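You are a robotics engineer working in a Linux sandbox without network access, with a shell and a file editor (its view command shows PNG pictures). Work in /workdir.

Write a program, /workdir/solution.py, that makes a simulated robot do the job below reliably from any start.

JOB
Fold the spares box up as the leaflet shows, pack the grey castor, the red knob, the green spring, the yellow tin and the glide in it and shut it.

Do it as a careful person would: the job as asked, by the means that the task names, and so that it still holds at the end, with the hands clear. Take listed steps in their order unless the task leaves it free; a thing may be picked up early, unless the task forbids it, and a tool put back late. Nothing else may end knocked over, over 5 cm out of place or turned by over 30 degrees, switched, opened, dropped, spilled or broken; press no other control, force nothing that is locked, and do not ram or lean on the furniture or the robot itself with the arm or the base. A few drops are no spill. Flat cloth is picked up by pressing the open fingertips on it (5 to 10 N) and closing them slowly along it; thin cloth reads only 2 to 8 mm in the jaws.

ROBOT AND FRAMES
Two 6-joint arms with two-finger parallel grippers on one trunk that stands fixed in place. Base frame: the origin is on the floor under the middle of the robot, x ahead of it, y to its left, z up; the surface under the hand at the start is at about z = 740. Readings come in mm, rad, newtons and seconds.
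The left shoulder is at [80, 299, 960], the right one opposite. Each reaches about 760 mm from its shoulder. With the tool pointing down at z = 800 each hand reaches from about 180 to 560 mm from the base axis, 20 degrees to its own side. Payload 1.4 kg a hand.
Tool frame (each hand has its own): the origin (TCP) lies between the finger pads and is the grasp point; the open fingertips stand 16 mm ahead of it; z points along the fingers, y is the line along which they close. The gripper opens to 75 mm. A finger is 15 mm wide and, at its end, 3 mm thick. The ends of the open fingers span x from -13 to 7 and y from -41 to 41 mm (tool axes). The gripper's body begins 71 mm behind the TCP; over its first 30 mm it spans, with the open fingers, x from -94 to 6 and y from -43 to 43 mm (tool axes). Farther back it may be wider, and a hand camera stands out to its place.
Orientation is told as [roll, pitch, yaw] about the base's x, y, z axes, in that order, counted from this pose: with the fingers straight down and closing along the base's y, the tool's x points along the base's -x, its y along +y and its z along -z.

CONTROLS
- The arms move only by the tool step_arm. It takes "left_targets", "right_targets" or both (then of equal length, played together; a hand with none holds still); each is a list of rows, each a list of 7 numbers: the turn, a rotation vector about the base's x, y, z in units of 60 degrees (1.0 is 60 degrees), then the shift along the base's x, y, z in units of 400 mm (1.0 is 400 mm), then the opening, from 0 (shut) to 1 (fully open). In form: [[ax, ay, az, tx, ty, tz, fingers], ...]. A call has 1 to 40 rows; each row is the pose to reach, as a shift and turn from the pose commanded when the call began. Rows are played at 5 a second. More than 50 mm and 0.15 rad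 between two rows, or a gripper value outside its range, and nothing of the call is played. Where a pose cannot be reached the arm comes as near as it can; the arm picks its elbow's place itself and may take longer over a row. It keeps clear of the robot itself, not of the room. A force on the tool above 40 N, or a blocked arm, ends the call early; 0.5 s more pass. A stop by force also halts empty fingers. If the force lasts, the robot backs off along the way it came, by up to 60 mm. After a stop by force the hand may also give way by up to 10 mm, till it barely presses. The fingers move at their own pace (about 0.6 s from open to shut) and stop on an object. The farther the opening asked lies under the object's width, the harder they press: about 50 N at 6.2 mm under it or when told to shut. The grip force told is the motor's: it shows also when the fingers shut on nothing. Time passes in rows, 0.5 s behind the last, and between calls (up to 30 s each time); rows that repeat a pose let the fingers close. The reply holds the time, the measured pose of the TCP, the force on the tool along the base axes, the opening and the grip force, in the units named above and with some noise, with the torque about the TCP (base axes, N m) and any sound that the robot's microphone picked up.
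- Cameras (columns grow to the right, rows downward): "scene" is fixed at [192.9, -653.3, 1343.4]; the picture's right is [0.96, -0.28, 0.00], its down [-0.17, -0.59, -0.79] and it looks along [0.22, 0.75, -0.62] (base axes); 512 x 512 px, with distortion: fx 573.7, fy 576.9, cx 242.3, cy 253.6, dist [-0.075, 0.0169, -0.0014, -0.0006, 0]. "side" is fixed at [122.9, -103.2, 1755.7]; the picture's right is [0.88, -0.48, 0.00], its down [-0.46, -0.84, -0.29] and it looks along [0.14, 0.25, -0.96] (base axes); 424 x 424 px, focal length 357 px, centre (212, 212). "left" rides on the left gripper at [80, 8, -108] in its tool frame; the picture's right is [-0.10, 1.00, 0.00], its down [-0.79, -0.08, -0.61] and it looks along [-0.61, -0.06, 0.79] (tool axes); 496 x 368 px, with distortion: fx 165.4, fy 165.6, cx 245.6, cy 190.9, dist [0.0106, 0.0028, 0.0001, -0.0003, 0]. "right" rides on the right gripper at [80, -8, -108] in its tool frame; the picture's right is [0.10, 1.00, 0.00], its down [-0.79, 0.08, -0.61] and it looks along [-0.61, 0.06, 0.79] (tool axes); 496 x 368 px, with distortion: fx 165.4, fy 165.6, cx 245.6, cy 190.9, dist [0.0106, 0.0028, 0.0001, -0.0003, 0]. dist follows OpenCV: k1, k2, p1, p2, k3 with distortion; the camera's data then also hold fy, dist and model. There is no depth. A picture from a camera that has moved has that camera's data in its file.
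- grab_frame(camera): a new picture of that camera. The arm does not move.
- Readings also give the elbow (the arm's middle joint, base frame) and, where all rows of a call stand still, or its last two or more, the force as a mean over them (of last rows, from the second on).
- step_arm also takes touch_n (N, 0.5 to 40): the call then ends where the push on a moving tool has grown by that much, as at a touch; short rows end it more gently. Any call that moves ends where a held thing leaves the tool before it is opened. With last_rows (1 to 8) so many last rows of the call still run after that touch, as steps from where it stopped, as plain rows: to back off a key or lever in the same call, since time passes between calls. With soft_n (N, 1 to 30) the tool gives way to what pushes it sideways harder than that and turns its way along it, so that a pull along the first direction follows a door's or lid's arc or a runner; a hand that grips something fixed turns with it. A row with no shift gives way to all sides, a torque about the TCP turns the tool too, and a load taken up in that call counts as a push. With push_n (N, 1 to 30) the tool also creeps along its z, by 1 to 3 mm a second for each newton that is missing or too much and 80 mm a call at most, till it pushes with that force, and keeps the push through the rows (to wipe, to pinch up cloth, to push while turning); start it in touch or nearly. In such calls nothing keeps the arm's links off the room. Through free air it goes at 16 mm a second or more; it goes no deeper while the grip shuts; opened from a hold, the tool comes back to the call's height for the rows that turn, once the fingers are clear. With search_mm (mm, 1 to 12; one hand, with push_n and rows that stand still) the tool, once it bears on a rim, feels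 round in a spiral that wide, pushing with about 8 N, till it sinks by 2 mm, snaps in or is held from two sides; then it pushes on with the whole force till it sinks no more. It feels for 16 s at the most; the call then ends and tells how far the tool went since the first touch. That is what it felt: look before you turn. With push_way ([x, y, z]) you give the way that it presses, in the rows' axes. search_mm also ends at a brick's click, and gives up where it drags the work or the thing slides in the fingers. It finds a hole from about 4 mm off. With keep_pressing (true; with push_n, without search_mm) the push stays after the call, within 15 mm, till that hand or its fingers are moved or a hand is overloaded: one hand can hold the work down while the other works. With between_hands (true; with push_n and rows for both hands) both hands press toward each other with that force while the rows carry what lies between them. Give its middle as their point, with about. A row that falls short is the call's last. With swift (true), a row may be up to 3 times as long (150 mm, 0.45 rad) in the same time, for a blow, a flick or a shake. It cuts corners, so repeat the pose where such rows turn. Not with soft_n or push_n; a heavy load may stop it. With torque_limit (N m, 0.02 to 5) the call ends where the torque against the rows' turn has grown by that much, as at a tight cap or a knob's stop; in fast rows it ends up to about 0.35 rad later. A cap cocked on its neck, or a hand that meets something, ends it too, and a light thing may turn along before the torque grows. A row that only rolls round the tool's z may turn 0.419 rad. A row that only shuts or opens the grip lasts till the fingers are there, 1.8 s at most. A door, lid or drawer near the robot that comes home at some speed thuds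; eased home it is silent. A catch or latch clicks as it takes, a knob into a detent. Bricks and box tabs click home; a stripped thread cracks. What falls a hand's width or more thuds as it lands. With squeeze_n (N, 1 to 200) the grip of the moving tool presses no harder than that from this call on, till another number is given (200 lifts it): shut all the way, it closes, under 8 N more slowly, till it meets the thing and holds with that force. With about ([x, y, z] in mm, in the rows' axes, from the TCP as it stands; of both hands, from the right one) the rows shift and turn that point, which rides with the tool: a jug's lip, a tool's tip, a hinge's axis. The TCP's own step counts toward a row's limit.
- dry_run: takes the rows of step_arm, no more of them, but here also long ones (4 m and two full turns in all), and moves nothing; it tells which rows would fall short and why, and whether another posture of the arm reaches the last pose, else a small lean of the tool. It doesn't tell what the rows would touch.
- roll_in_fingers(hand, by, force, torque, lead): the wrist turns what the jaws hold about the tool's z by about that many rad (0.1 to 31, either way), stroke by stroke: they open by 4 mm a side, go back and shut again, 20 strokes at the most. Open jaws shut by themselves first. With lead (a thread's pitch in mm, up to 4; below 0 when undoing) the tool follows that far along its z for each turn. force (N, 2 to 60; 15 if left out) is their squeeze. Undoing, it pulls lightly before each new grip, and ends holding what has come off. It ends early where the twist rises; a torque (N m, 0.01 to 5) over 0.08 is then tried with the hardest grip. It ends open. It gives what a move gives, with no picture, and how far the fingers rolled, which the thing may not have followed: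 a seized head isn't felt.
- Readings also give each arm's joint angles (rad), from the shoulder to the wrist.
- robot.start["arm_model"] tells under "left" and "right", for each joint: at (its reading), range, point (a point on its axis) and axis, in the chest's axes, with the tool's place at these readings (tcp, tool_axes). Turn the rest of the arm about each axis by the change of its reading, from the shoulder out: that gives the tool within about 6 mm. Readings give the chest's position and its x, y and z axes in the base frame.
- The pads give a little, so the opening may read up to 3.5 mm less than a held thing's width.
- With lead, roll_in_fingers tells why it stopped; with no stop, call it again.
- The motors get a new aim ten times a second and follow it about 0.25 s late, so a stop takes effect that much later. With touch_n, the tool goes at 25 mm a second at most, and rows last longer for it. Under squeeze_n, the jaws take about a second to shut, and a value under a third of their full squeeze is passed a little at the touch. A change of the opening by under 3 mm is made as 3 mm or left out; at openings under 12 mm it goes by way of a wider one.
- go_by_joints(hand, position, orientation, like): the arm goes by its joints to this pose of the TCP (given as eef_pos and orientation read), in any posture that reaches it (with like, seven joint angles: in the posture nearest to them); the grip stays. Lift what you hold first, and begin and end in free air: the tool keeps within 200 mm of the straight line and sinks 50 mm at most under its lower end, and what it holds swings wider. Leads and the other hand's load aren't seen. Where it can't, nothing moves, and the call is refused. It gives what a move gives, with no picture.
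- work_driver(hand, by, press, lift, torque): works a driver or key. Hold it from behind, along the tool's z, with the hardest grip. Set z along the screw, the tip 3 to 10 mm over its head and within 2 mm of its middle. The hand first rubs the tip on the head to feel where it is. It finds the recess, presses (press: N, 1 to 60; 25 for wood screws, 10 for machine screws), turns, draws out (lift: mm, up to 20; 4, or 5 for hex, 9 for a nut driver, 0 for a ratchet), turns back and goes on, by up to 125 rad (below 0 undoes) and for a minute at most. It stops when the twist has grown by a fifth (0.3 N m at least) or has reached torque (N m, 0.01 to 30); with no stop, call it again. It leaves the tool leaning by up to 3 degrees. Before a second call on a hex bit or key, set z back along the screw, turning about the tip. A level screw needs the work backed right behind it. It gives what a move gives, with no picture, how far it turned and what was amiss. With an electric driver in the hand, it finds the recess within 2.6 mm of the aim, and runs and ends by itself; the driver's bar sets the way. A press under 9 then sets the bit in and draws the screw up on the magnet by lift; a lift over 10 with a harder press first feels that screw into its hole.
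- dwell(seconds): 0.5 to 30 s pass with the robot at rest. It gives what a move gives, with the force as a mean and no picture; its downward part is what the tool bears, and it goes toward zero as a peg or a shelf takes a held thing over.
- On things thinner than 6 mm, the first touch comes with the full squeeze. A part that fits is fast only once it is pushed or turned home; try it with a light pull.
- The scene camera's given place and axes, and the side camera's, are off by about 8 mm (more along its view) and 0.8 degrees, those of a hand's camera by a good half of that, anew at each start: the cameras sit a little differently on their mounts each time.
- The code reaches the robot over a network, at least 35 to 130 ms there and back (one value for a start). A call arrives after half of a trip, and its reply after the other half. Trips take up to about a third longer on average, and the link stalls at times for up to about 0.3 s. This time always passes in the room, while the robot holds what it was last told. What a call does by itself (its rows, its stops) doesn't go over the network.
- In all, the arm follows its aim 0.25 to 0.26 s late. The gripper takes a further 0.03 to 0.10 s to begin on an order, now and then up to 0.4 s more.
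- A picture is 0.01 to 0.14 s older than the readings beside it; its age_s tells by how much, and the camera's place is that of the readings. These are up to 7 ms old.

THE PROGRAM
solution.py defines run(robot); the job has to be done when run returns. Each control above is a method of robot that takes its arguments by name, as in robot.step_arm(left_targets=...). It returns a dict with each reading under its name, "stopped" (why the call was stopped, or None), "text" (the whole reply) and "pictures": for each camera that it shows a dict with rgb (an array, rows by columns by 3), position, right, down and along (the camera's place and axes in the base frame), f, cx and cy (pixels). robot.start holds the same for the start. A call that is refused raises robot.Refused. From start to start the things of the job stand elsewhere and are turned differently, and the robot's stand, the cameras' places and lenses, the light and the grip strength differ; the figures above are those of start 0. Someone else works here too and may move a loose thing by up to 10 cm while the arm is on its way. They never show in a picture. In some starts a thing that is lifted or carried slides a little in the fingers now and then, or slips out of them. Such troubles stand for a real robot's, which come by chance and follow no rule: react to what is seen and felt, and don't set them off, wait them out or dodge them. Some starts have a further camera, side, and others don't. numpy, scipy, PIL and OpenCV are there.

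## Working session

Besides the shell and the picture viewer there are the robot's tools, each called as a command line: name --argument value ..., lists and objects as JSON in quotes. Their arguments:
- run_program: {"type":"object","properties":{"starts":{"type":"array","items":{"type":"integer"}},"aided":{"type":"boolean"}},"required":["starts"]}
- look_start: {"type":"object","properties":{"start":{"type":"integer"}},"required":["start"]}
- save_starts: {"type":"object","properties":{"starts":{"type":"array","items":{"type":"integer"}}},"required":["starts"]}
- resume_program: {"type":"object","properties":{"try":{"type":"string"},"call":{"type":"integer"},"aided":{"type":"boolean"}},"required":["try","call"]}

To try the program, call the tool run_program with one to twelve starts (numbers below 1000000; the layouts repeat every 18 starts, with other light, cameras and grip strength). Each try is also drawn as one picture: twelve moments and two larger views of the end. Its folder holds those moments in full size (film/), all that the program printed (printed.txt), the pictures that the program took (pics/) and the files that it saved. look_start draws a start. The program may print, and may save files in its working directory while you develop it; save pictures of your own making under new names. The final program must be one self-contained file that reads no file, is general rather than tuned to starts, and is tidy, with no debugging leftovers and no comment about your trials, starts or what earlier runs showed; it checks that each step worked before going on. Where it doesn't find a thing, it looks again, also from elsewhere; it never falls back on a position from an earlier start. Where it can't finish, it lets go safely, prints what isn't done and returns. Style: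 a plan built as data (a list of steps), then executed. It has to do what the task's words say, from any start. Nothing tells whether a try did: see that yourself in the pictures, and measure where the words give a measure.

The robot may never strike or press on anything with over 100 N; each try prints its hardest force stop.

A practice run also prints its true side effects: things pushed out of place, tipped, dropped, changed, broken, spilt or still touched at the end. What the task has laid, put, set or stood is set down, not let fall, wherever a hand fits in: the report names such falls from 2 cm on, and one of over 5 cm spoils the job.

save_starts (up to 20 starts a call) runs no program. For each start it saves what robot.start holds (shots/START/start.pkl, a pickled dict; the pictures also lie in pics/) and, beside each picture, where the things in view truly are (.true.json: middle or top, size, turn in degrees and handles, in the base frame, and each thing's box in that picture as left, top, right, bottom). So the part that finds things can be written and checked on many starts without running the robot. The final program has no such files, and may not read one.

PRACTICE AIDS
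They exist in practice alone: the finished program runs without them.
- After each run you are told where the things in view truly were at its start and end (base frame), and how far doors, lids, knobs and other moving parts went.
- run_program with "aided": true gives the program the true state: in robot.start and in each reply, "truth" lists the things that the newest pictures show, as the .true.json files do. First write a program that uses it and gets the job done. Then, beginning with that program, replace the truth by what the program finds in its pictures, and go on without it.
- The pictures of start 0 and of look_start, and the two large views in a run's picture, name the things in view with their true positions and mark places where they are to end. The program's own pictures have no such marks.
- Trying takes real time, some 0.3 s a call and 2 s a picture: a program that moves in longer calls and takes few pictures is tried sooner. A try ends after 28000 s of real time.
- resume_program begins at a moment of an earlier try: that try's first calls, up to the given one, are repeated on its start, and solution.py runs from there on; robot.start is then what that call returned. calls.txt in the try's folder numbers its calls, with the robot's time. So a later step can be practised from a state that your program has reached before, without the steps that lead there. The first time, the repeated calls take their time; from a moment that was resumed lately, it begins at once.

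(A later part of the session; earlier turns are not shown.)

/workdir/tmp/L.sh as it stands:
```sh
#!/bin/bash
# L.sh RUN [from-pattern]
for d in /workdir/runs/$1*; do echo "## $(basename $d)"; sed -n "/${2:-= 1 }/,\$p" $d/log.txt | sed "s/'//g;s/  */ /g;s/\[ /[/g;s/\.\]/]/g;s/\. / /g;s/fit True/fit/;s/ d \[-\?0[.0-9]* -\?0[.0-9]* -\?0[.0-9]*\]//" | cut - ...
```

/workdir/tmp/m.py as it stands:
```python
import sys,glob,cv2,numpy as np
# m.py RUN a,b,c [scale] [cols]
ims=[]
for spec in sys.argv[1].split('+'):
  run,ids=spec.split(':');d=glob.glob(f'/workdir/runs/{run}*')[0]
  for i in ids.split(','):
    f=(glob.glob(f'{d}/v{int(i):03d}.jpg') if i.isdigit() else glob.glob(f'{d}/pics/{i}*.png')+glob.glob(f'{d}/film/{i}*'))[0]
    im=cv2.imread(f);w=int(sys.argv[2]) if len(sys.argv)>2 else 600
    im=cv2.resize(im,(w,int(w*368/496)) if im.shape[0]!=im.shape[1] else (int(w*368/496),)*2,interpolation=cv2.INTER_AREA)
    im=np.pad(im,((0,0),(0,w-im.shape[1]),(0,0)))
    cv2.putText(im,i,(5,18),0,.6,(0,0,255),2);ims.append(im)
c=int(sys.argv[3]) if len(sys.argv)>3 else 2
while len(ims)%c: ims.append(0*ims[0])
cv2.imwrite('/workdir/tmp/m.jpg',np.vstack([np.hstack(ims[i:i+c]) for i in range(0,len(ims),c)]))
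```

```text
truly, at the start (base frame, mm): spares box middle [434.0, -121.0, 741.0], turned -15.0 degrees; grey castor middle [300.0, -350.0, 760.0], turned -85.0 degrees; spares box inside top [434.0, -119.0, 743.0], turned -15.0 degrees; red knob middle [593.0, -403.0, 756.0], turned 113.0 degrees; green spring middle [312.0, -456.0, 753.0], turned -137.0 degrees; yellow tin middle [345.0, 323.0, 751.0], turned -83.0 degrees; glide middle [546.0, 264.0, 760.0], turned -96.0 degrees; spares box inner wall middle [392.0, -278.0, 741.0], turned to -0.0 degrees (shut 90.0, open 0.0); spares box wall top middle [399.0, -250.0, 741.0], turned to -0.0 degrees (shut 90.0, open 0.0); spares box front wall middle [407.0, -221.0, 741.0], turned to -0.0 degrees (shut 90.0, open 0.0); grey castor wheels middle [277.0, -352.0, 760.0], turned to -0.0 degrees (shut 0.0, open 360.0); spares box left front ear middle [288.0, -189.0, 741.0], turned to -0.0 degrees (shut 90.0, open 0.0); spares box right front ear middle [526.0, -252.0, 741.0], turned to -0.0 degrees (shut 90.0, open 0.0); spares box left side middle [315.0, -89.0, 741.0], turned to 0.0 degrees (shut 90.0, open 0.0); spares box right side middle [553.0, -153.0, 741.0], turned to 0.0 degrees (shut 90.0, open 0.0); spares box back wall middle [460.0, -21.0, 741.0], turned to -0.0 degrees (shut 90.0, open 0.0)
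truly, at the end (base frame, mm): spares box middle [396.0, -130.0, 741.0], turned -2.0 degrees; grey castor middle [349.0, -89.0, 763.0], turned 32.0 degrees; spares box inside top [396.0, -128.0, 743.0], turned -2.0 degrees; red knob middle [384.0, -152.0, 759.0], turned -168.0 degrees; green spring middle [443.0, -161.0, 756.0], turned -91.0 degrees; yellow tin middle [431.0, -86.0, 754.0], turned 95.0 degrees; glide middle [337.0, -153.0, 763.0], turned 139.0 degrees; spares box wall top middle [391.0, -255.0, 753.0], turned to 136.8 degrees (shut 90.0, open 0.0); spares box left front ear middle [320.0, -191.0, 773.0], turned to 107.7 degrees (shut 90.0, open 0.0); spares box front wall middle [392.0, -233.0, 746.0], turned to 10.4 degrees (shut 90.0, open 0.0); spares box inner wall middle [392.0, -227.0, 750.0], turned to 43.0 degrees (shut 90.0, open 0.0); spares box right front ear middle [473.0, -209.0, 777.0], turned to 85.2 degrees (shut 90.0, open 0.0); spares box lid flap middle [407.0, 153.0, 761.0], turned to 60.9 degrees (shut 90.0, open 0.0); spares box left side middle [295.0, -126.0, 768.0], turned to 79.9 degrees (shut 90.0, open 0.0); grey castor wheels middle [361.0, -109.0, 763.0], turned to 4.4 degrees (shut 0.0, open 360.0); spares box left lid wing middle [293.0, 79.0, 748.0], turned to 20.0 degrees (shut 90.0, open 0.0)
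truly, parts that move: spares box inner wall turns from 90 (shut) to 0 (open) degrees: -0 at the start, -0.1 to 52 on the way, 43 at the end; spares box wall top turns from 90 (shut) to 0 (open) degrees: -0 at the start, -0 to 139.4 on the way, 136.8 at the end; spares box front wall turns from 90 (shut) to 0 (open) degrees: -0 at the start, -0.2 to 90.5 on the way, 10.4 at the end; grey castor wheels turns from 0 (shut) to 360 (open) degrees: -0 at the start, -0 to 4.4 on the way, 4.4 at the end; spares box left front ear turns from 90 (shut) to 0 (open) degrees: -0 at the start, -72.8 to 162.2 on the way, 107.7 at the end; spares box right front ear turns from 90 (shut) to 0 (open) degrees: -0 at the start, -6.7 to 147.9 on the way, 85.2 at the end; spares box left side turns from 90 (shut) to 0 (open) degrees: 0 at the start, 0 to 160 on the way, 79.9 at the end; spares box right side turns from 90 (shut) to 0 (open) degrees: 0 at the start, 0 to 137.9 on the way, 67.4 at the end
failed at 8 raise the front and roll the inner wall in till its tabs click
failed at 9 fold the far wing up
failed at 10 fold the near wing up
failed at 12 raise the back wall
time up at 17

start 32: the program ran to its end; ended at 580 s after 270 calls; force stops 0; side effects: none; picture: runs/062_start32/film.png
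truly, at the start (base frame, mm): spares box middle [268.0, 21.0, 741.0], turned -162.0 degrees; grey castor middle [250.0, -400.0, 760.0], turned -85.0 degrees; spares box inside top [269.0, 20.0, 743.0], turned -162.0 degrees; red knob middle [434.0, -331.0, 756.0], turned -102.0 degrees; green spring middle [317.0, -380.0, 753.0], turned -16.0 degrees; yellow tin middle [531.0, 150.0, 751.0], turned -129.0 degrees; glide middle [439.0, 222.0, 760.0], turned -160.0 degrees; spares box lid flap middle [360.0, -259.0, 741.0], turned to 0.0 degrees (shut 90.0, open 0.0); spares box left side middle [385.0, 60.0, 741.0], turned to 0.0 degrees (shut 90.0, open 0.0); spares box lid middle [331.0, -170.0, 741.0], turned to 0.0 degrees (shut 90.0, open 0.0); spares box left front ear middle [353.0, 157.0, 741.0], turned to -0.0 degrees (shut 90.0, open 0.0); spares box front wall middle [236.0, 120.0, 741.0], turned to -0.0 degrees (shut 90.0, open 0.0); spares box wall top middle [227.0, 148.0, 741.0], turned to -0.0 degrees (shut 90.0, open 0.0); spares box right lid wing middle [225.0, -208.0, 741.0], turned to 0.0 degrees (shut 90.0, open 0.0); spares box left lid wing middle [438.0, -138.0, 741.0], turned to 0.0 degrees (shut 90.0, open 0.0); spares box inner wall middle [218.0, 176.0, 741.0], turned to -0.0 degrees (shut 90.0, open 0.0)
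truly, at the end (base frame, mm): spares box middle [391.0, 66.0, 741.0], turned 170.0 degrees; grey castor middle [250.0, -400.0, 760.0], turned -85.0 degrees; spares box inside top [391.0, 65.0, 743.0], turned 170.0 degrees; red knob middle [434.0, -331.0, 756.0], turned -102.0 degrees; green spring middle [317.0, -380.0, 753.0], turned -16.0 degrees; yellow tin middle [562.0, 326.0, 751.0], turned 64.0 degrees; glide middle [358.0, 366.0, 760.0], turned -137.0 degrees; grey castor wheels middle [227.0, -402.0, 760.0], turned to -0.0 degrees (shut 0.0, open 360.0); spares box lid flap middle [339.0, -224.0, 742.0], turned to 0.2 degrees (shut 90.0, open 0.0); spares box right front ear middle [289.0, 189.0, 749.0], turned to 0.2 degrees (shut 90.0, open 0.0); spares box inner wall middle [420.0, 226.0, 742.0], turned to -0.0 degrees (shut 90.0, open 0.0); spares box wall top middle [414.0, 197.0, 742.0], turned to 0.4 degrees (shut 90.0, open 0.0); spares box front wall middle [409.0, 168.0, 742.0], turned to 0.2 degrees (shut 90.0, open 0.0); spares box lid middle [355.0, -132.0, 742.0], turned to -0.1 degrees (shut 90.0, open 0.0); spares box right lid wing middle [244.0, -115.0, 742.0], turned to 0.2 degrees (shut 90.0, open 0.0); spares box left lid wing middle [465.0, -155.0, 742.0], turned to 0.3 degrees (shut 90.0, open 0.0)
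truly, parts that move: spares box lid flap turns from 90 (shut) to 0 (open) degrees: 0 at the start, 0 to 0.2 on the way, 0.2 at the end; spares box left side turns from 90 (shut) to 0 (open) degrees: 0 at the start, 0 to 160 on the way, 80.2 at the end; spares box lid turns from 90 (shut) to 0 (open) degrees: 0 at the start, -0.1 to 0.6 on the way, -0.1 at the end; spares box left front ear turns from 90 (shut) to 0 (open) degrees: -0 at the start, -73.9 to -0 on the way, -27 at the end; spares box front wall turns from 90 (shut) to 0 (open) degrees: -0 at the start, -0 to 0.3 on the way, 0.2 at the end; spares box wall top turns from 90 (shut) to 0 (open) degrees: -0 at the start, -0 to 0.4 on the way, 0.4 at the end; spares box right lid wing turns from 90 (shut) to 0 (open) degrees: 0 at the start, 0 to 0.2 on the way, 0.2 at the end; spares box left lid wing turns from 90 (shut) to 0 (open) degrees: 0 at the start, 0 to 0.3 on the way, 0.3 at the end
failed at 2 fold the near side wall up

start 34: the program ran to its end; ended at 432 s after 200 calls; force stops 0; side effects: none; picture: runs/062_start34/film.png
truly, at the start (base frame, mm): spares box middle [466.0, -51.0, 741.0], turned -11.0 degrees; grey castor middle [400.0, -300.0, 760.0], turned -85.0 degrees; spares box inside top [466.0, -49.0, 743.0], turned -11.0 degrees; red knob middle [651.0, -110.0, 756.0], turned -63.0 degrees; green spring middle [583.0, -326.0, 753.0], turned -16.0 degrees; yellow tin middle [384.0, 265.0, 751.0], turned -85.0 degrees; glide middle [417.0, 354.0, 760.0], turned 125.0 degrees; spares box left back ear middle [365.0, 74.0, 741.0], turned to 0.0 degrees (shut 90.0, open 0.0); spares box left lid wing middle [396.0, 171.0, 741.0], turned to 0.0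 degrees (shut 90.0, open 0.0); spares box left front ear middle [325.0, -128.0, 741.0], turned to -0.0 degrees (shut 90.0, open 0.0); spares box left side middle [345.0, -27.0, 741.0], turned to 0.0 degrees (shut 90.0, open 0.0); spares box back wall middle [486.0, 50.0, 741.0], turned to -0.0 degrees (shut 90.0, open 0.0); grey castor wheels middle [377.0, -302.0, 760.0], turned to -0.0 degrees (shut 0.0, open 360.0); spares box wall top middle [439.0, -182.0, 741.0], turned to -0.0 degrees (shut 90.0, open 0.0); spares box lid middle [505.0, 146.0, 741.0], turned to 0.0 degrees (shut 90.0, open 0.0); spares box front wall middle [445.0, -152.0, 741.0], turned to -0.0 degrees (shut 90.0, open 0.0)
truly, at the end (base frame, mm): spares box middle [406.0, -15.0, 741.0], turned -10.0 degrees; grey castor middle [400.0, -300.0, 760.0], turned -85.0 degrees; spares box inside top [407.0, -13.0, 743.0], turned -10.0 degrees; red knob middle [651.0, -110.0, 756.0], turned -63.0 degrees; green spring middle [583.0, -326.0, 753.0], turned -16.0 degrees; yellow tin middle [317.0, 405.0, 751.0], turned 65.0 degrees; glide middle [417.0, 354.0, 760.0], turned 125.0 degrees; grey castor wheels middle [377.0, -302.0, 760.0], turned to -0.0 degrees (shut 0.0, open 360.0); spares box left lid wing middle [330.0, 206.0, 742.0], turned to 0.3 degrees (shut 90.0, open 0.0); spares box lid flap middle [456.0, 276.0, 742.0], turned to 0.3 degrees (shut 90.0, open 0.0); spares box inner wall middle [379.0, -175.0, 742.0], turned to -0.0 degrees (shut 90.0, open 0.0); spares box lid middle [440.0, 184.0, 742.0], turned to -0.1 degrees (shut 90.0, open 0.0); spares box wall top middle [384.0, -146.0, 742.0], turned to 0.4 degrees (shut 90.0, open 0.0); spares box left back ear middle [302.0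, 107.0, 742.0], turned to 0.1 degrees (shut 90.0, open 0.0); spares box front wall middle [389.0, -117.0, 742.0], turned to 0.0 degrees (shut 90.0, open 0.0); spares box left front ear middle [268.0, -95.0, 742.0], turned to 0.2 degrees (shut 90.0, open 0.0)
truly, parts that move: spares box left back ear turns from 90 (shut) to 0 (open) degrees: 0 at the start, 0 to 0.1 on the way, 0.1 at the end; spares box left lid wing turns from 90 (shut) to 0 (open) degrees: 0 at the start, 0 to 0.3 on the way, 0.3 at the end; spares box left front ear turns from 90 (shut) to 0 (open) degrees: -0 at the start, -0 to 0.2 on the way, 0.2 at the end; spares box left side turns from 90 (shut) to 0 (open) degrees: 0 at the start, 0 to 0.2 on the way, 0.2 at the end; spares box back wall turns from 90 (shut) to 0 (open) degrees: -0 at the start, -0.2 to 0.1 on the way, 0.1 at the end; grey castor wheels turns from 0 (shut) to 360 (open) degrees: -0 at the start, -0 to -0 on the way, -0 at the end; spares box wall top turns from 90 (shut) to 0 (open) degrees: -0 at the start, -0 to 0.4 on the way, 0.4 at the end; spares box lid turns from 90 (shut) to 0 (open) degrees: 0 at the start, -0.1 to 0.2 on the way, -0.1 at the end
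failed at 1 fold the far side wall up
```

```bash
cd /workdir && for s in 18 26 34; do bash tmp/L.sh 062_start$s '= 1 ' 130 | grep -v -E '^[0-9]+ (view|hold|fit |slide \[.*plan|score|load|sight|plan_c|choose set|room)' | head -19; done
```

```text
## 062_start18
24 ===== 1 fold the far side wall up t=46 real=88
24 choose cracking 0.08 left [0 1 0 47] None 0.2s
28 touch [80 0 6] plan [80 0 3] w74.7 [0 0 -8] F [-3 2 -10] 
29 gripped [83 -1 7] plan [80 0 3] w69.8 [-4 0 -19] F [-2 0 -21] 
30 !! stopped in row 10 (left hand): the arm was blocked (hand on something outside); the comman (left, array([1, -1, -2]), [0.89,
30 TROUBLE a move was cut short: stopped in row 10 (left hand): the arm was block [stand_up:46, crack:76, play:92]
42 B 331 49 -13.0 Rside=27
44 T 334 49 -12.0 Rside~=28
44 choose folding_over 0.97 right [0 30 0 20] [5 0 90 20 -28] 0.8s
50 TROUBLE the box is not where it was [stand_up:48, fold_over:156, begin:87, look:124]
63 B 332 41 -14.2 Rside=11
65 T 340 39 -12.0 Rside=27
65 choose folding_over 0.94 right [0 0 0 20] [5 0 45 20 -28] 0.8s
67 TROUBLE the box is not where it was [stand_up:48, fold_over:156, begin:75, look:124]
79 B 336 39 -13.0 Rbe=-3 Rside=30
81 T 340 39 -12.0 Rside~=26
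81 choose folding_over 0.92 right [0 0 0 20] [5 0 45 20 -28] 0.8s
88 29 s1.0 [151 -0 12] [153 -2 7] plan [151 0 12] w0.0 [0 0 0] F [-7 -2 2] 
## 062_start26
24 ===== 1 fold the far side wall up t=46 real=83
24 choose cracking 1.44 right [-61.3 -1 16 47 ] None 0.1s
28 touch [80 -61 7] plan [80 -61 3] w74.7 [0 0 -8] F [0 0 -12] 
29 gripped [83 -61 6] plan [80 -61 3] w66.7 [-4 0 -19] F [-4 0 -22] 
30 !! stopped in row 10 (right hand): the arm was blocked (hand on something outside); the comma (right, array([-1, -1, 2]), [0.56
30 TROUBLE a move was cut short: stopped in row 10 (right hand): the arm was bloc [stand_up:46, crack:76, play:92]
42 B 436 -41 -14.5 Rside=26
44 T 440 -46 -15.0 Rside=24
44 choose folding_over 2.08 right [-30.6 -60 0 20 ] [-55 -30 -45 20 0] 0.4s
44 route left None 0.5s
52 26 s1.0 [152 -31 9] [154 -30 4] plan [152 -31 9] w0.0 [-1 0 0] F [-2 1 2] 
53 29 s1.0 [151 -31 12] [150 -31 12] plan [146 -30 17] w0.0 [-5 0 0] F [1 4 -2] 
54 36 s1.2 [147 -31 17] [147 -30 17] plan [142 -31 23] w0.0 [-6 0 1] F [-10 2 -1] 
55 47 s1.3 [141 -31 25] [140 -30 25] plan [138 -30 28] w0.0 [-8 0 1] F [-9 2 -1] 
56 59 s1.3 [132 -31 32] [131 -30 31] plan [129 -30 33] w0.0 [-9 0 1] F [-12 1 -2] 
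57 81 s1.3 [113 -31 40] [113 -29 37] plan [119 -30 38] w0.0 [-9 0 1] F [-8 2 -3] 
58 130 s1.0 [75 -31 35] [81 -24 25] plan [100 -30 40] w0.0 [-10 0 -1] F [-3 4 -3] 
59 134 s0.7 [73 -31 33] [81 -20 22] plan [70 -28 24] w0.0 [-7 0 -9] F [-10 2 -9] 
## 062_start34
24 ===== 1 fold the far side wall up t=45 real=90
24 aside yellow tin
37 slide [470 -51 -11] [405 -15 -7]
37 choose holding 0.0 right [-35 -105 -45 0 0] [0 215 90 0 0] 0.7s
60 B 411 -15 -9.2 
62 T 409 -16 -9.0
62 choose cracking 1.22 right [-30.6 -1 16 47 ] None 0.1s
66 touch [79 -29 6] plan [80 -31 3] w74.8 [0 0 -8] F [3 1 -10] 
67 gripped [82 -28 7] plan [80 -31 3] w70.3 [-4 0 -19] F [-2 1 -22] 
68 !! stopped in row 10 (right hand): the arm was blocked (hand on something outside); the comma (right, array([1, 1, -1]), [0.69,
68 TROUBLE a move was cut short: stopped in row 10 (right hand): the arm was bloc [stand_up:46, crack:76, play:92]
80 B 409 -15 -9.8 Rside=23
82 T 406 -15 -10.0 Rside~=24
82 choose folding_over 1.8 right [-30.6 -60 0 20 ] [-25 -30 -90 20 0] 1.5s
82 route left None 0.4s
90 23 s1.0 [153 -31 7] [154 -30 3] plan [153 -31 7] w0.0 [-1 0 0] F [-6 -2 0] 
91 28 s1.0 [151 -31 11] [150 -30 11] plan [147 -30 16] w0.0 [-5 0 0] F [-13 0 1] 
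92 38 s1.2 [146 -31 19] [145 -31 18] plan [142 -30 23] w0.0 [-7 0 1] F [-10 2 0] 
```

```bash
cd /workdir && grep -h -o "stopped in row.*" runs/062_start*/log.txt | cut -c1-75 | sed 's/row [0-9]*/row/' | sort | uniq -c; grep -h -E "TROUBLE|CRASH" runs/062_start*/log.txt | sed "s/^[0-9]* //;s/'//g;s/in row [0-9]*//;s/(\(left\|right\) hand)//" | cut -c1-130 | sort | uniq -c | sort -rn | head -32; grep -A3 -m1 "^30 " runs/062_start18/calls.txt | cut -c1-400
```

```text
      4 stopped in row (left hand): the arm was block ['stand_up:46', 'crack:76'
      1 stopped in row (left hand): the arm was blocke ['stand_up:48', 'fold_over
      4 stopped in row (left hand): the arm was blocked (hand on something outsi
      1 stopped in row (left hand): the arm was blocked (hand on something outsid
      1 stopped in row (left hand): the force on the t ['stand_up:42', 'make_room
      1 stopped in row (left hand): the force on the t ['stand_up:46', 'crack:70'
      2 stopped in row (left hand): the force on the t ['turn_in:76', 'turn_ear:8
      4 stopped in row (left hand): the force on the tool passed its limit at 40 
      2 stopped in row (left hand): the force on the tool passed its limit at 51 
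      1 stopped in row (left hand): the held thing lef ['put_in:108', 'pack:322',
      3 stopped in row (left hand): the held thing lef ['stand_up:42', 'make_room
      4 stopped in row (left hand): the held thing left the tool; the commanded p
      8 stopped in row (right hand): the arm was bloc ['stand_up:46', 'crack:76'
      4 stopped in row (right hand): the arm was block ['build_front:84', 'roll_f
      3 stopped in row (right hand): the arm was block ['stand_up:48', 'fold_over
      7 stopped in row (right hand): the arm was blocked (hand on something outs
      7 stopped in row (right hand): the arm was blocked (hand on something outsi
      1 stopped in row (right hand): the arm was blocked; the commanded pose is 
      3 stopped in row (right hand): the force on the  ['build_front:84', 'roll_f
      2 stopped in row (right hand): the force on the  ['stand_up:42', 'make_room
      1 stopped in row (right hand): the force on the  ['stand_up:46', 'crack:70'
      1 stopped in row (right hand): the force on the  ['stand_up:48', 'fold_over
      1 stopped in row (right hand): the force on the ['build_front:89', 'press_
      1 stopped in row (right hand): the force on the tool passed its limit at 4
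      4 stopped in row (right hand): the force on the tool passed its limit at 40
      2 stopped in row (right hand): the force on the tool passed its limit at 41
      1 stopped in row (right hand): the force on the tool passed its limit at 42
      1 stopped in row (right hand): the held thing l ['build_front:84', 'roll_f
      2 stopped in row (right hand): the held thing le ['put_in:108', 'pack:322',
      1 stopped in row (right hand): the held thing left the tool; the commanded
      2 stopped in row (right hand): the held thing left the tool; the commanded 
      8 TROUBLE a move was cut short: stopped  : the arm was bloc [stand_up:46, crack:76, play:92]
      5 TROUBLE the glide is not where it was [put_in:108, pack:322, carry:281, sight:73, sight:251]
      5 TROUBLE the box is not where it was [turn_in:76, turn_ear:87, turn_ear:211, begin:75, look:124]
      5 TROUBLE the box is not where it was [stand_up:48, fold_over:156, begin:87, look:124]
      5 TROUBLE the box is not where it was [stand_back:97, lift_lid:31, begin:75, look:124]
      5 TROUBLE no room for the hands [stand_back:97, lift_lid:31, begin:69, chosen:46]
      5 TROUBLE no hand can carry the yellow tin there [put_in:108, pack:325, carry:256, plan_carry:49, plan_carry:235]
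      5 TROUBLE again the left arm cannot reach [recover:148, let_go:127, go:161, add:144]
      5 TROUBLE again not found: grey castor [recover:153, find_loose:158, seek:245]
      4 TROUBLE the left arm cannot reach [stand_up:46, crack:62, begin:85, travel:246, swing:169]
      4 TROUBLE no room for the hands [stand_back:99, raise_back:68, begin:69, chosen:46]
      4 TROUBLE again not found: glide [recover:153, find_loose:158, seek:245]
      4 TROUBLE a move was cut short: stopped  : the arm was block [stand_up:46, crack:76, play:92]
      4 TROUBLE a move was cut short: stopped  : the arm was block [build_front:84, roll_front:275, play:92]
      3 TROUBLE the left front ear is not in the fingers [turn_in:76, turn_ear:87, turn_ear:217]
      3 TROUBLE the box is not where it was [build_front:89, press_tabs:291, begin:87, look:124]
      3 TROUBLE again a move was cut short: out of reach [recover:151, check:24, inspect:84, inspect:290, view_box:282]
      3 TROUBLE a move was cut short: stopped  : the held thing lef [stand_up:42, make_room:62, make_room:168, set_aside:67, set_aside:306
      3 TROUBLE a move was cut short: stopped  : the force on the  [build_front:84, roll_front:275, play:92]
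      3 CRASH NoneType object is not subscriptable [stand_up:42, make_room:62, make_room:164, better_place:182, near_card:148]
      2 TROUBLE the red knob is not where it was [put_in:108, pack:322, carry:281, sight:73, sight:251]
      2 TROUBLE the left back ear is not in the fingers [turn_in:76, turn_ear:87, turn_ear:217]
      2 TROUBLE the grey castor is not where it was [put_in:108, pack:322, carry:281, sight:73, sight:251]
      2 TROUBLE the grey castor has moved [put_in:108, pack:322, carry:265]
      2 TROUBLE the box is not where it was [turn_in:76, turn_ear:87, turn_ear:211, begin:87, look:124]
      2 TROUBLE the box is not where it was [stand_up:46, crack:62, begin:87, look:124]
      2 TROUBLE the box is not where it was [build_front:84, roll_front:269, begin:87, look:124]
      2 TROUBLE not found: glide [put_in:106, find_loose:158, seek:245]
      2 TROUBLE no room for the hands [turn_in:76, turn_ear:87, turn_ear:211, begin:69, chosen:46]
      2 TROUBLE a move was cut short: stopped  : the held thing le [put_in:108, pack:322, carry:269, bear:286, play:92]
      2 TROUBLE a move was cut short: stopped  : the arm was block [stand_up:48, fold_over:166, drive:55, drive:122, play:92]
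      1 TROUBLE the yellow tin is not where it was [put_in:108, pack:322, carry:281, sight:73, sight:251]
30 71.7 s step_arm
31 73.2 s step_arm
32 74.4 s step_arm
33 76.0 s step_arm
```

```bash
cd /workdir && bash tmp/L.sh 062_start34 '= 1 ' 110 | grep -v -E '^[0-9]+ (view|hold|fit |slide \[.*plan|score|load|sight|plan_c|choose set|room)' | sed -n '20,62p'
```

```text
93 49 s1.2 [139 -31 27] [138 -31 25] plan [135 -31 28] w0.0 [-8 0 1] F [-8 2 -1] 
94 60 s1.2 [131 -31 33] [129 -31 31] plan [126 -31 33] w0.0 [-8 0 1] F [-9 2 -2] 
95 78 s1.2 [116 -31 39] [114 -30 36] plan [117 -31 37] w0.0 [-8 0 1] F [-11 0 -3] 
96 129 s1.0 [75 -31 35] [82 -27 25] plan [101 -31 39] w0.0 [-10 0 0] F [-10 -2 0] 
97 135 s0.7 [72 -31 32] [80 -24 22] plan [70 -29 24] w0.0 [-7 0 -9] F [-8 2 -10] 
98 135 s0.9 [72 -31 32] [82 -22 19] plan [70 -27 21] w0.0 [-6 0 -10] F [-3 4 -13] 
99 133 s1.2 [73 -31 33] [85 -20 17] plan [74 -25 19] w0.0 [-6 0 -10] F [-4 4 -13] 
100 131 s1.5 [74 -31 34] [87 -18 15] plan [78 -23 18] w0.0 [-7 0 -10] F [-2 4 -14] 
101 125 s1.8 [78 -31 36] [90 -15 14] plan [81 -21 17] w0.0 [-7 0 -10] F [-7 3 -11] 
103 *driven [90 -15 14] plan [81 -21 17] w0.0 [-7 0 -10] F [-7 3 -11] 406 -15 -10.0 Rbe=-10 Rfe=-10 Rside=139
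103 drive 23 -> 125 of 152 14 calls
111 B 409 -15 -9.7 Rside=81
113 T 406 -15 -10.0 Rfe=-1 Rside=80
113 choose folding_over 1.45 right [0 -60 0 20] [-25 0 -90 20 0] 0.7s
113 route left None 0.4s
121 81 s1.0 [113 0 40] [112 1 33] plan [113 0 40] w0.0 [0 0 0] F [-5 -2 2] 
122 107 s1.0 [91 0 41] [93 2 31] plan [99 0 38] w0.0 [-3 0 0] F [-5 -1 1] 
123 131 s0.7 [74 0 34] [80 2 25] plan [81 0 34] w0.0 [-5 0 -3] F [-9 -1 -1] 
124 134 s0.4 [72 0 33] [82 5 20] plan [68 0 23] w0.0 [-4 0 -6] F [-9 0 -4] 
125 133 s0.6 [73 0 33] [83 6 20] plan [68 2 20] w0.0 [-6 0 -9] F [-3 5 -12] 
126 131 s0.9 [74 0 34] [86 8 18] plan [73 3 20] w0.0 [-6 0 -9] F [-3 2 -12] 
127 128 s1.2 [76 0 35] [88 10 16] plan [77 5 19] w0.0 [-7 0 -9] F [-1 4 -12] 
128 127 s1.5 [77 0 36] [89 11 15] plan [80 7 19] w0.0 [-7 0 -9] F [-3 4 -12] 
130 *driven [89 11 15] plan [80 7 19] w0.0 [-7 0 -9] F [-3 4 -12] 406 -15 -10.0 Rbe=-8 Rfe=-8 Rside=138
130 drive 81 -> 127 of 159 10 calls
138 B 410 -15 -9.6 Rbe=-2 Rside=82
140 T 406 -15 -10.0 Rfe=-1 Rside=81
140 choose folding_over 1.47 right [0 -60 0 20] [-25 0 -90 20 0] 2.1s
140 route left None 1.1s
148 85 s1.0 [109 -0 40] [109 1 33] plan [112 0 40] w0.0 [0 0 0] F [-5 -1 1] 
149 114 s1.0 [86 0 40] [89 1 30] plan [96 0 38] w0.0 [-4 0 -1] F [-8 -1 0] 
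150 133 s0.7 [73 0 33] [79 1 25] plan [76 0 32] w0.0 [-5 0 -4] F [-9 0 -4] 
151 134 s0.5 [72 0 33] [81 4 21] plan [67 0 22] w0.0 [-5 0 -8] F [-6 3 -9] 
152 132 s0.8 [73 0 33] [84 6 19] plan [71 2 21] w0.0 [-6 0 -9] F [-2 4 -12] 
153 130 s1.1 [75 0 34] [87 8 17] plan [76 4 20] w0.0 [-7 0 -9] F [-2 4 -12] 
154 128 s1.4 [76 0 35] [89 10 15] plan [79 6 19] w0.0 [-7 0 -9] F [-2 3 -12] 
156 *driven [89 10 15] plan [79 6 19] w0.0 [-7 0 -9] F [-2 3 -12] 406 -15 -10.0 Rbe=-9 Rfe=-9 Rside=138
156 drive 82 -> 128 of 160 9 calls
164 B 410 -15 -9.6 Rbe=-2 Rside=83
166 T 406 -15 -10.0 Rbe=-1 Rfe=-1 Rside=82
166 choose folding_over 1.48 right [0 -60 0 20] [-25 0 -90 20 0] 0.9s
166 route left None 0.4s
174 85 s1.0 [110 -0 40] [109 0 32] plan [111 0 40] w0.0 [0 0 0] F [-5 -1 1] 
```

```bash
cd /workdir && bash tmp/L.sh 062_start18 '= 1 ' 110 | sed -n '7,42p' | grep -v -E "view|room|choose"; python3 tmp/m.py 062_start18:39,42,46,50,60,67 420 3
```

```text
29 gripped [83 -1 7] plan [80 0 3] w69.8 [-4 0 -19] F [-2 0 -21] 
30 !! stopped in row 10 (left hand): the arm was blocked (hand on something outside); the comman (left, array(
30 TROUBLE a move was cut short: stopped in row 10 (left hand): the arm was block [stand_up:46, crack:76, play
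42 fit [39, 42] [0.98, 0.99] d [-6.7 3.6 -0.7]
42 B 331 49 -13.0 Rside=27
44 T 334 49 -12.0 Rside~=28
46 fit [46] [0.98] d [-0.3 -0.8 -0 ]
47 hold [1 -6 10] plan [5 0 8] w0.0 [0 0 -11] F [5 -5 -17] 
50 fit False [50] [0.34]
50 TROUBLE the box is not where it was [stand_up:48, fold_over:156, begin:87, look:124]
63 fit [59, 63] [0.46, 0.76] d [0.7 -8 -1.1]
63 B 332 41 -14.2 Rside=11
65 T 340 39 -12.0 Rside=27
67 fit False [67] [0.31]
67 TROUBLE the box is not where it was [stand_up:48, fold_over:156, begin:75, look:124]
79 fit [76, 79] [0.95, 0.98] d [4 -1.8 1.1]
79 B 336 39 -13.0 Rbe=-3 Rside=30
81 T 340 39 -12.0 Rside~=26
83 fit [83] [1.00]
84 hold [-1 -4 7] plan [5 0 5] w0.0 [0 0 -11] F [4 -6 -20] 
87 fit [87] [0.97] d [0.8 -1.3 -0 ]
88 29 s1.0 [151 -0 12] [153 -2 7] plan [151 0 12] w0.0 [0 0 0] F [-7 -2 2] 
89 33 s1.0 [149 -0 16] [148 -2 16] plan [144 -2 19] w0.0 [-4 0 1] F [-10 -2 2] 
90 44 s1.2 [143 -0 24] [142 -2 23] plan [140 -2 26] w0.0 [-5 0 1] F [-9 -2 -1] Traceback (most recent call last):
  File "/workdir/tmp/m.py", line 7, in <module>
    f=(glob.glob(f'{d}/v{int(i):03d}.jpg') if i.isdigit() else glob.glob(f'{d}/pics/{i}*.png')+glob.glob(f'{d}/film/{i}*'))[0]
      ~~~~~~~~~~~~~~~~~~~~~~~~~~~~~~~~~~~~~~~~~~~~~~~~~~~~~~~~~~~~~~~~~~~~~~~~~~~~~~~~~~~~~~~~~~~~~~~~~~~~~~~~~~~~~~~~~~~~~^^^
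IndexError: list index out of range
```

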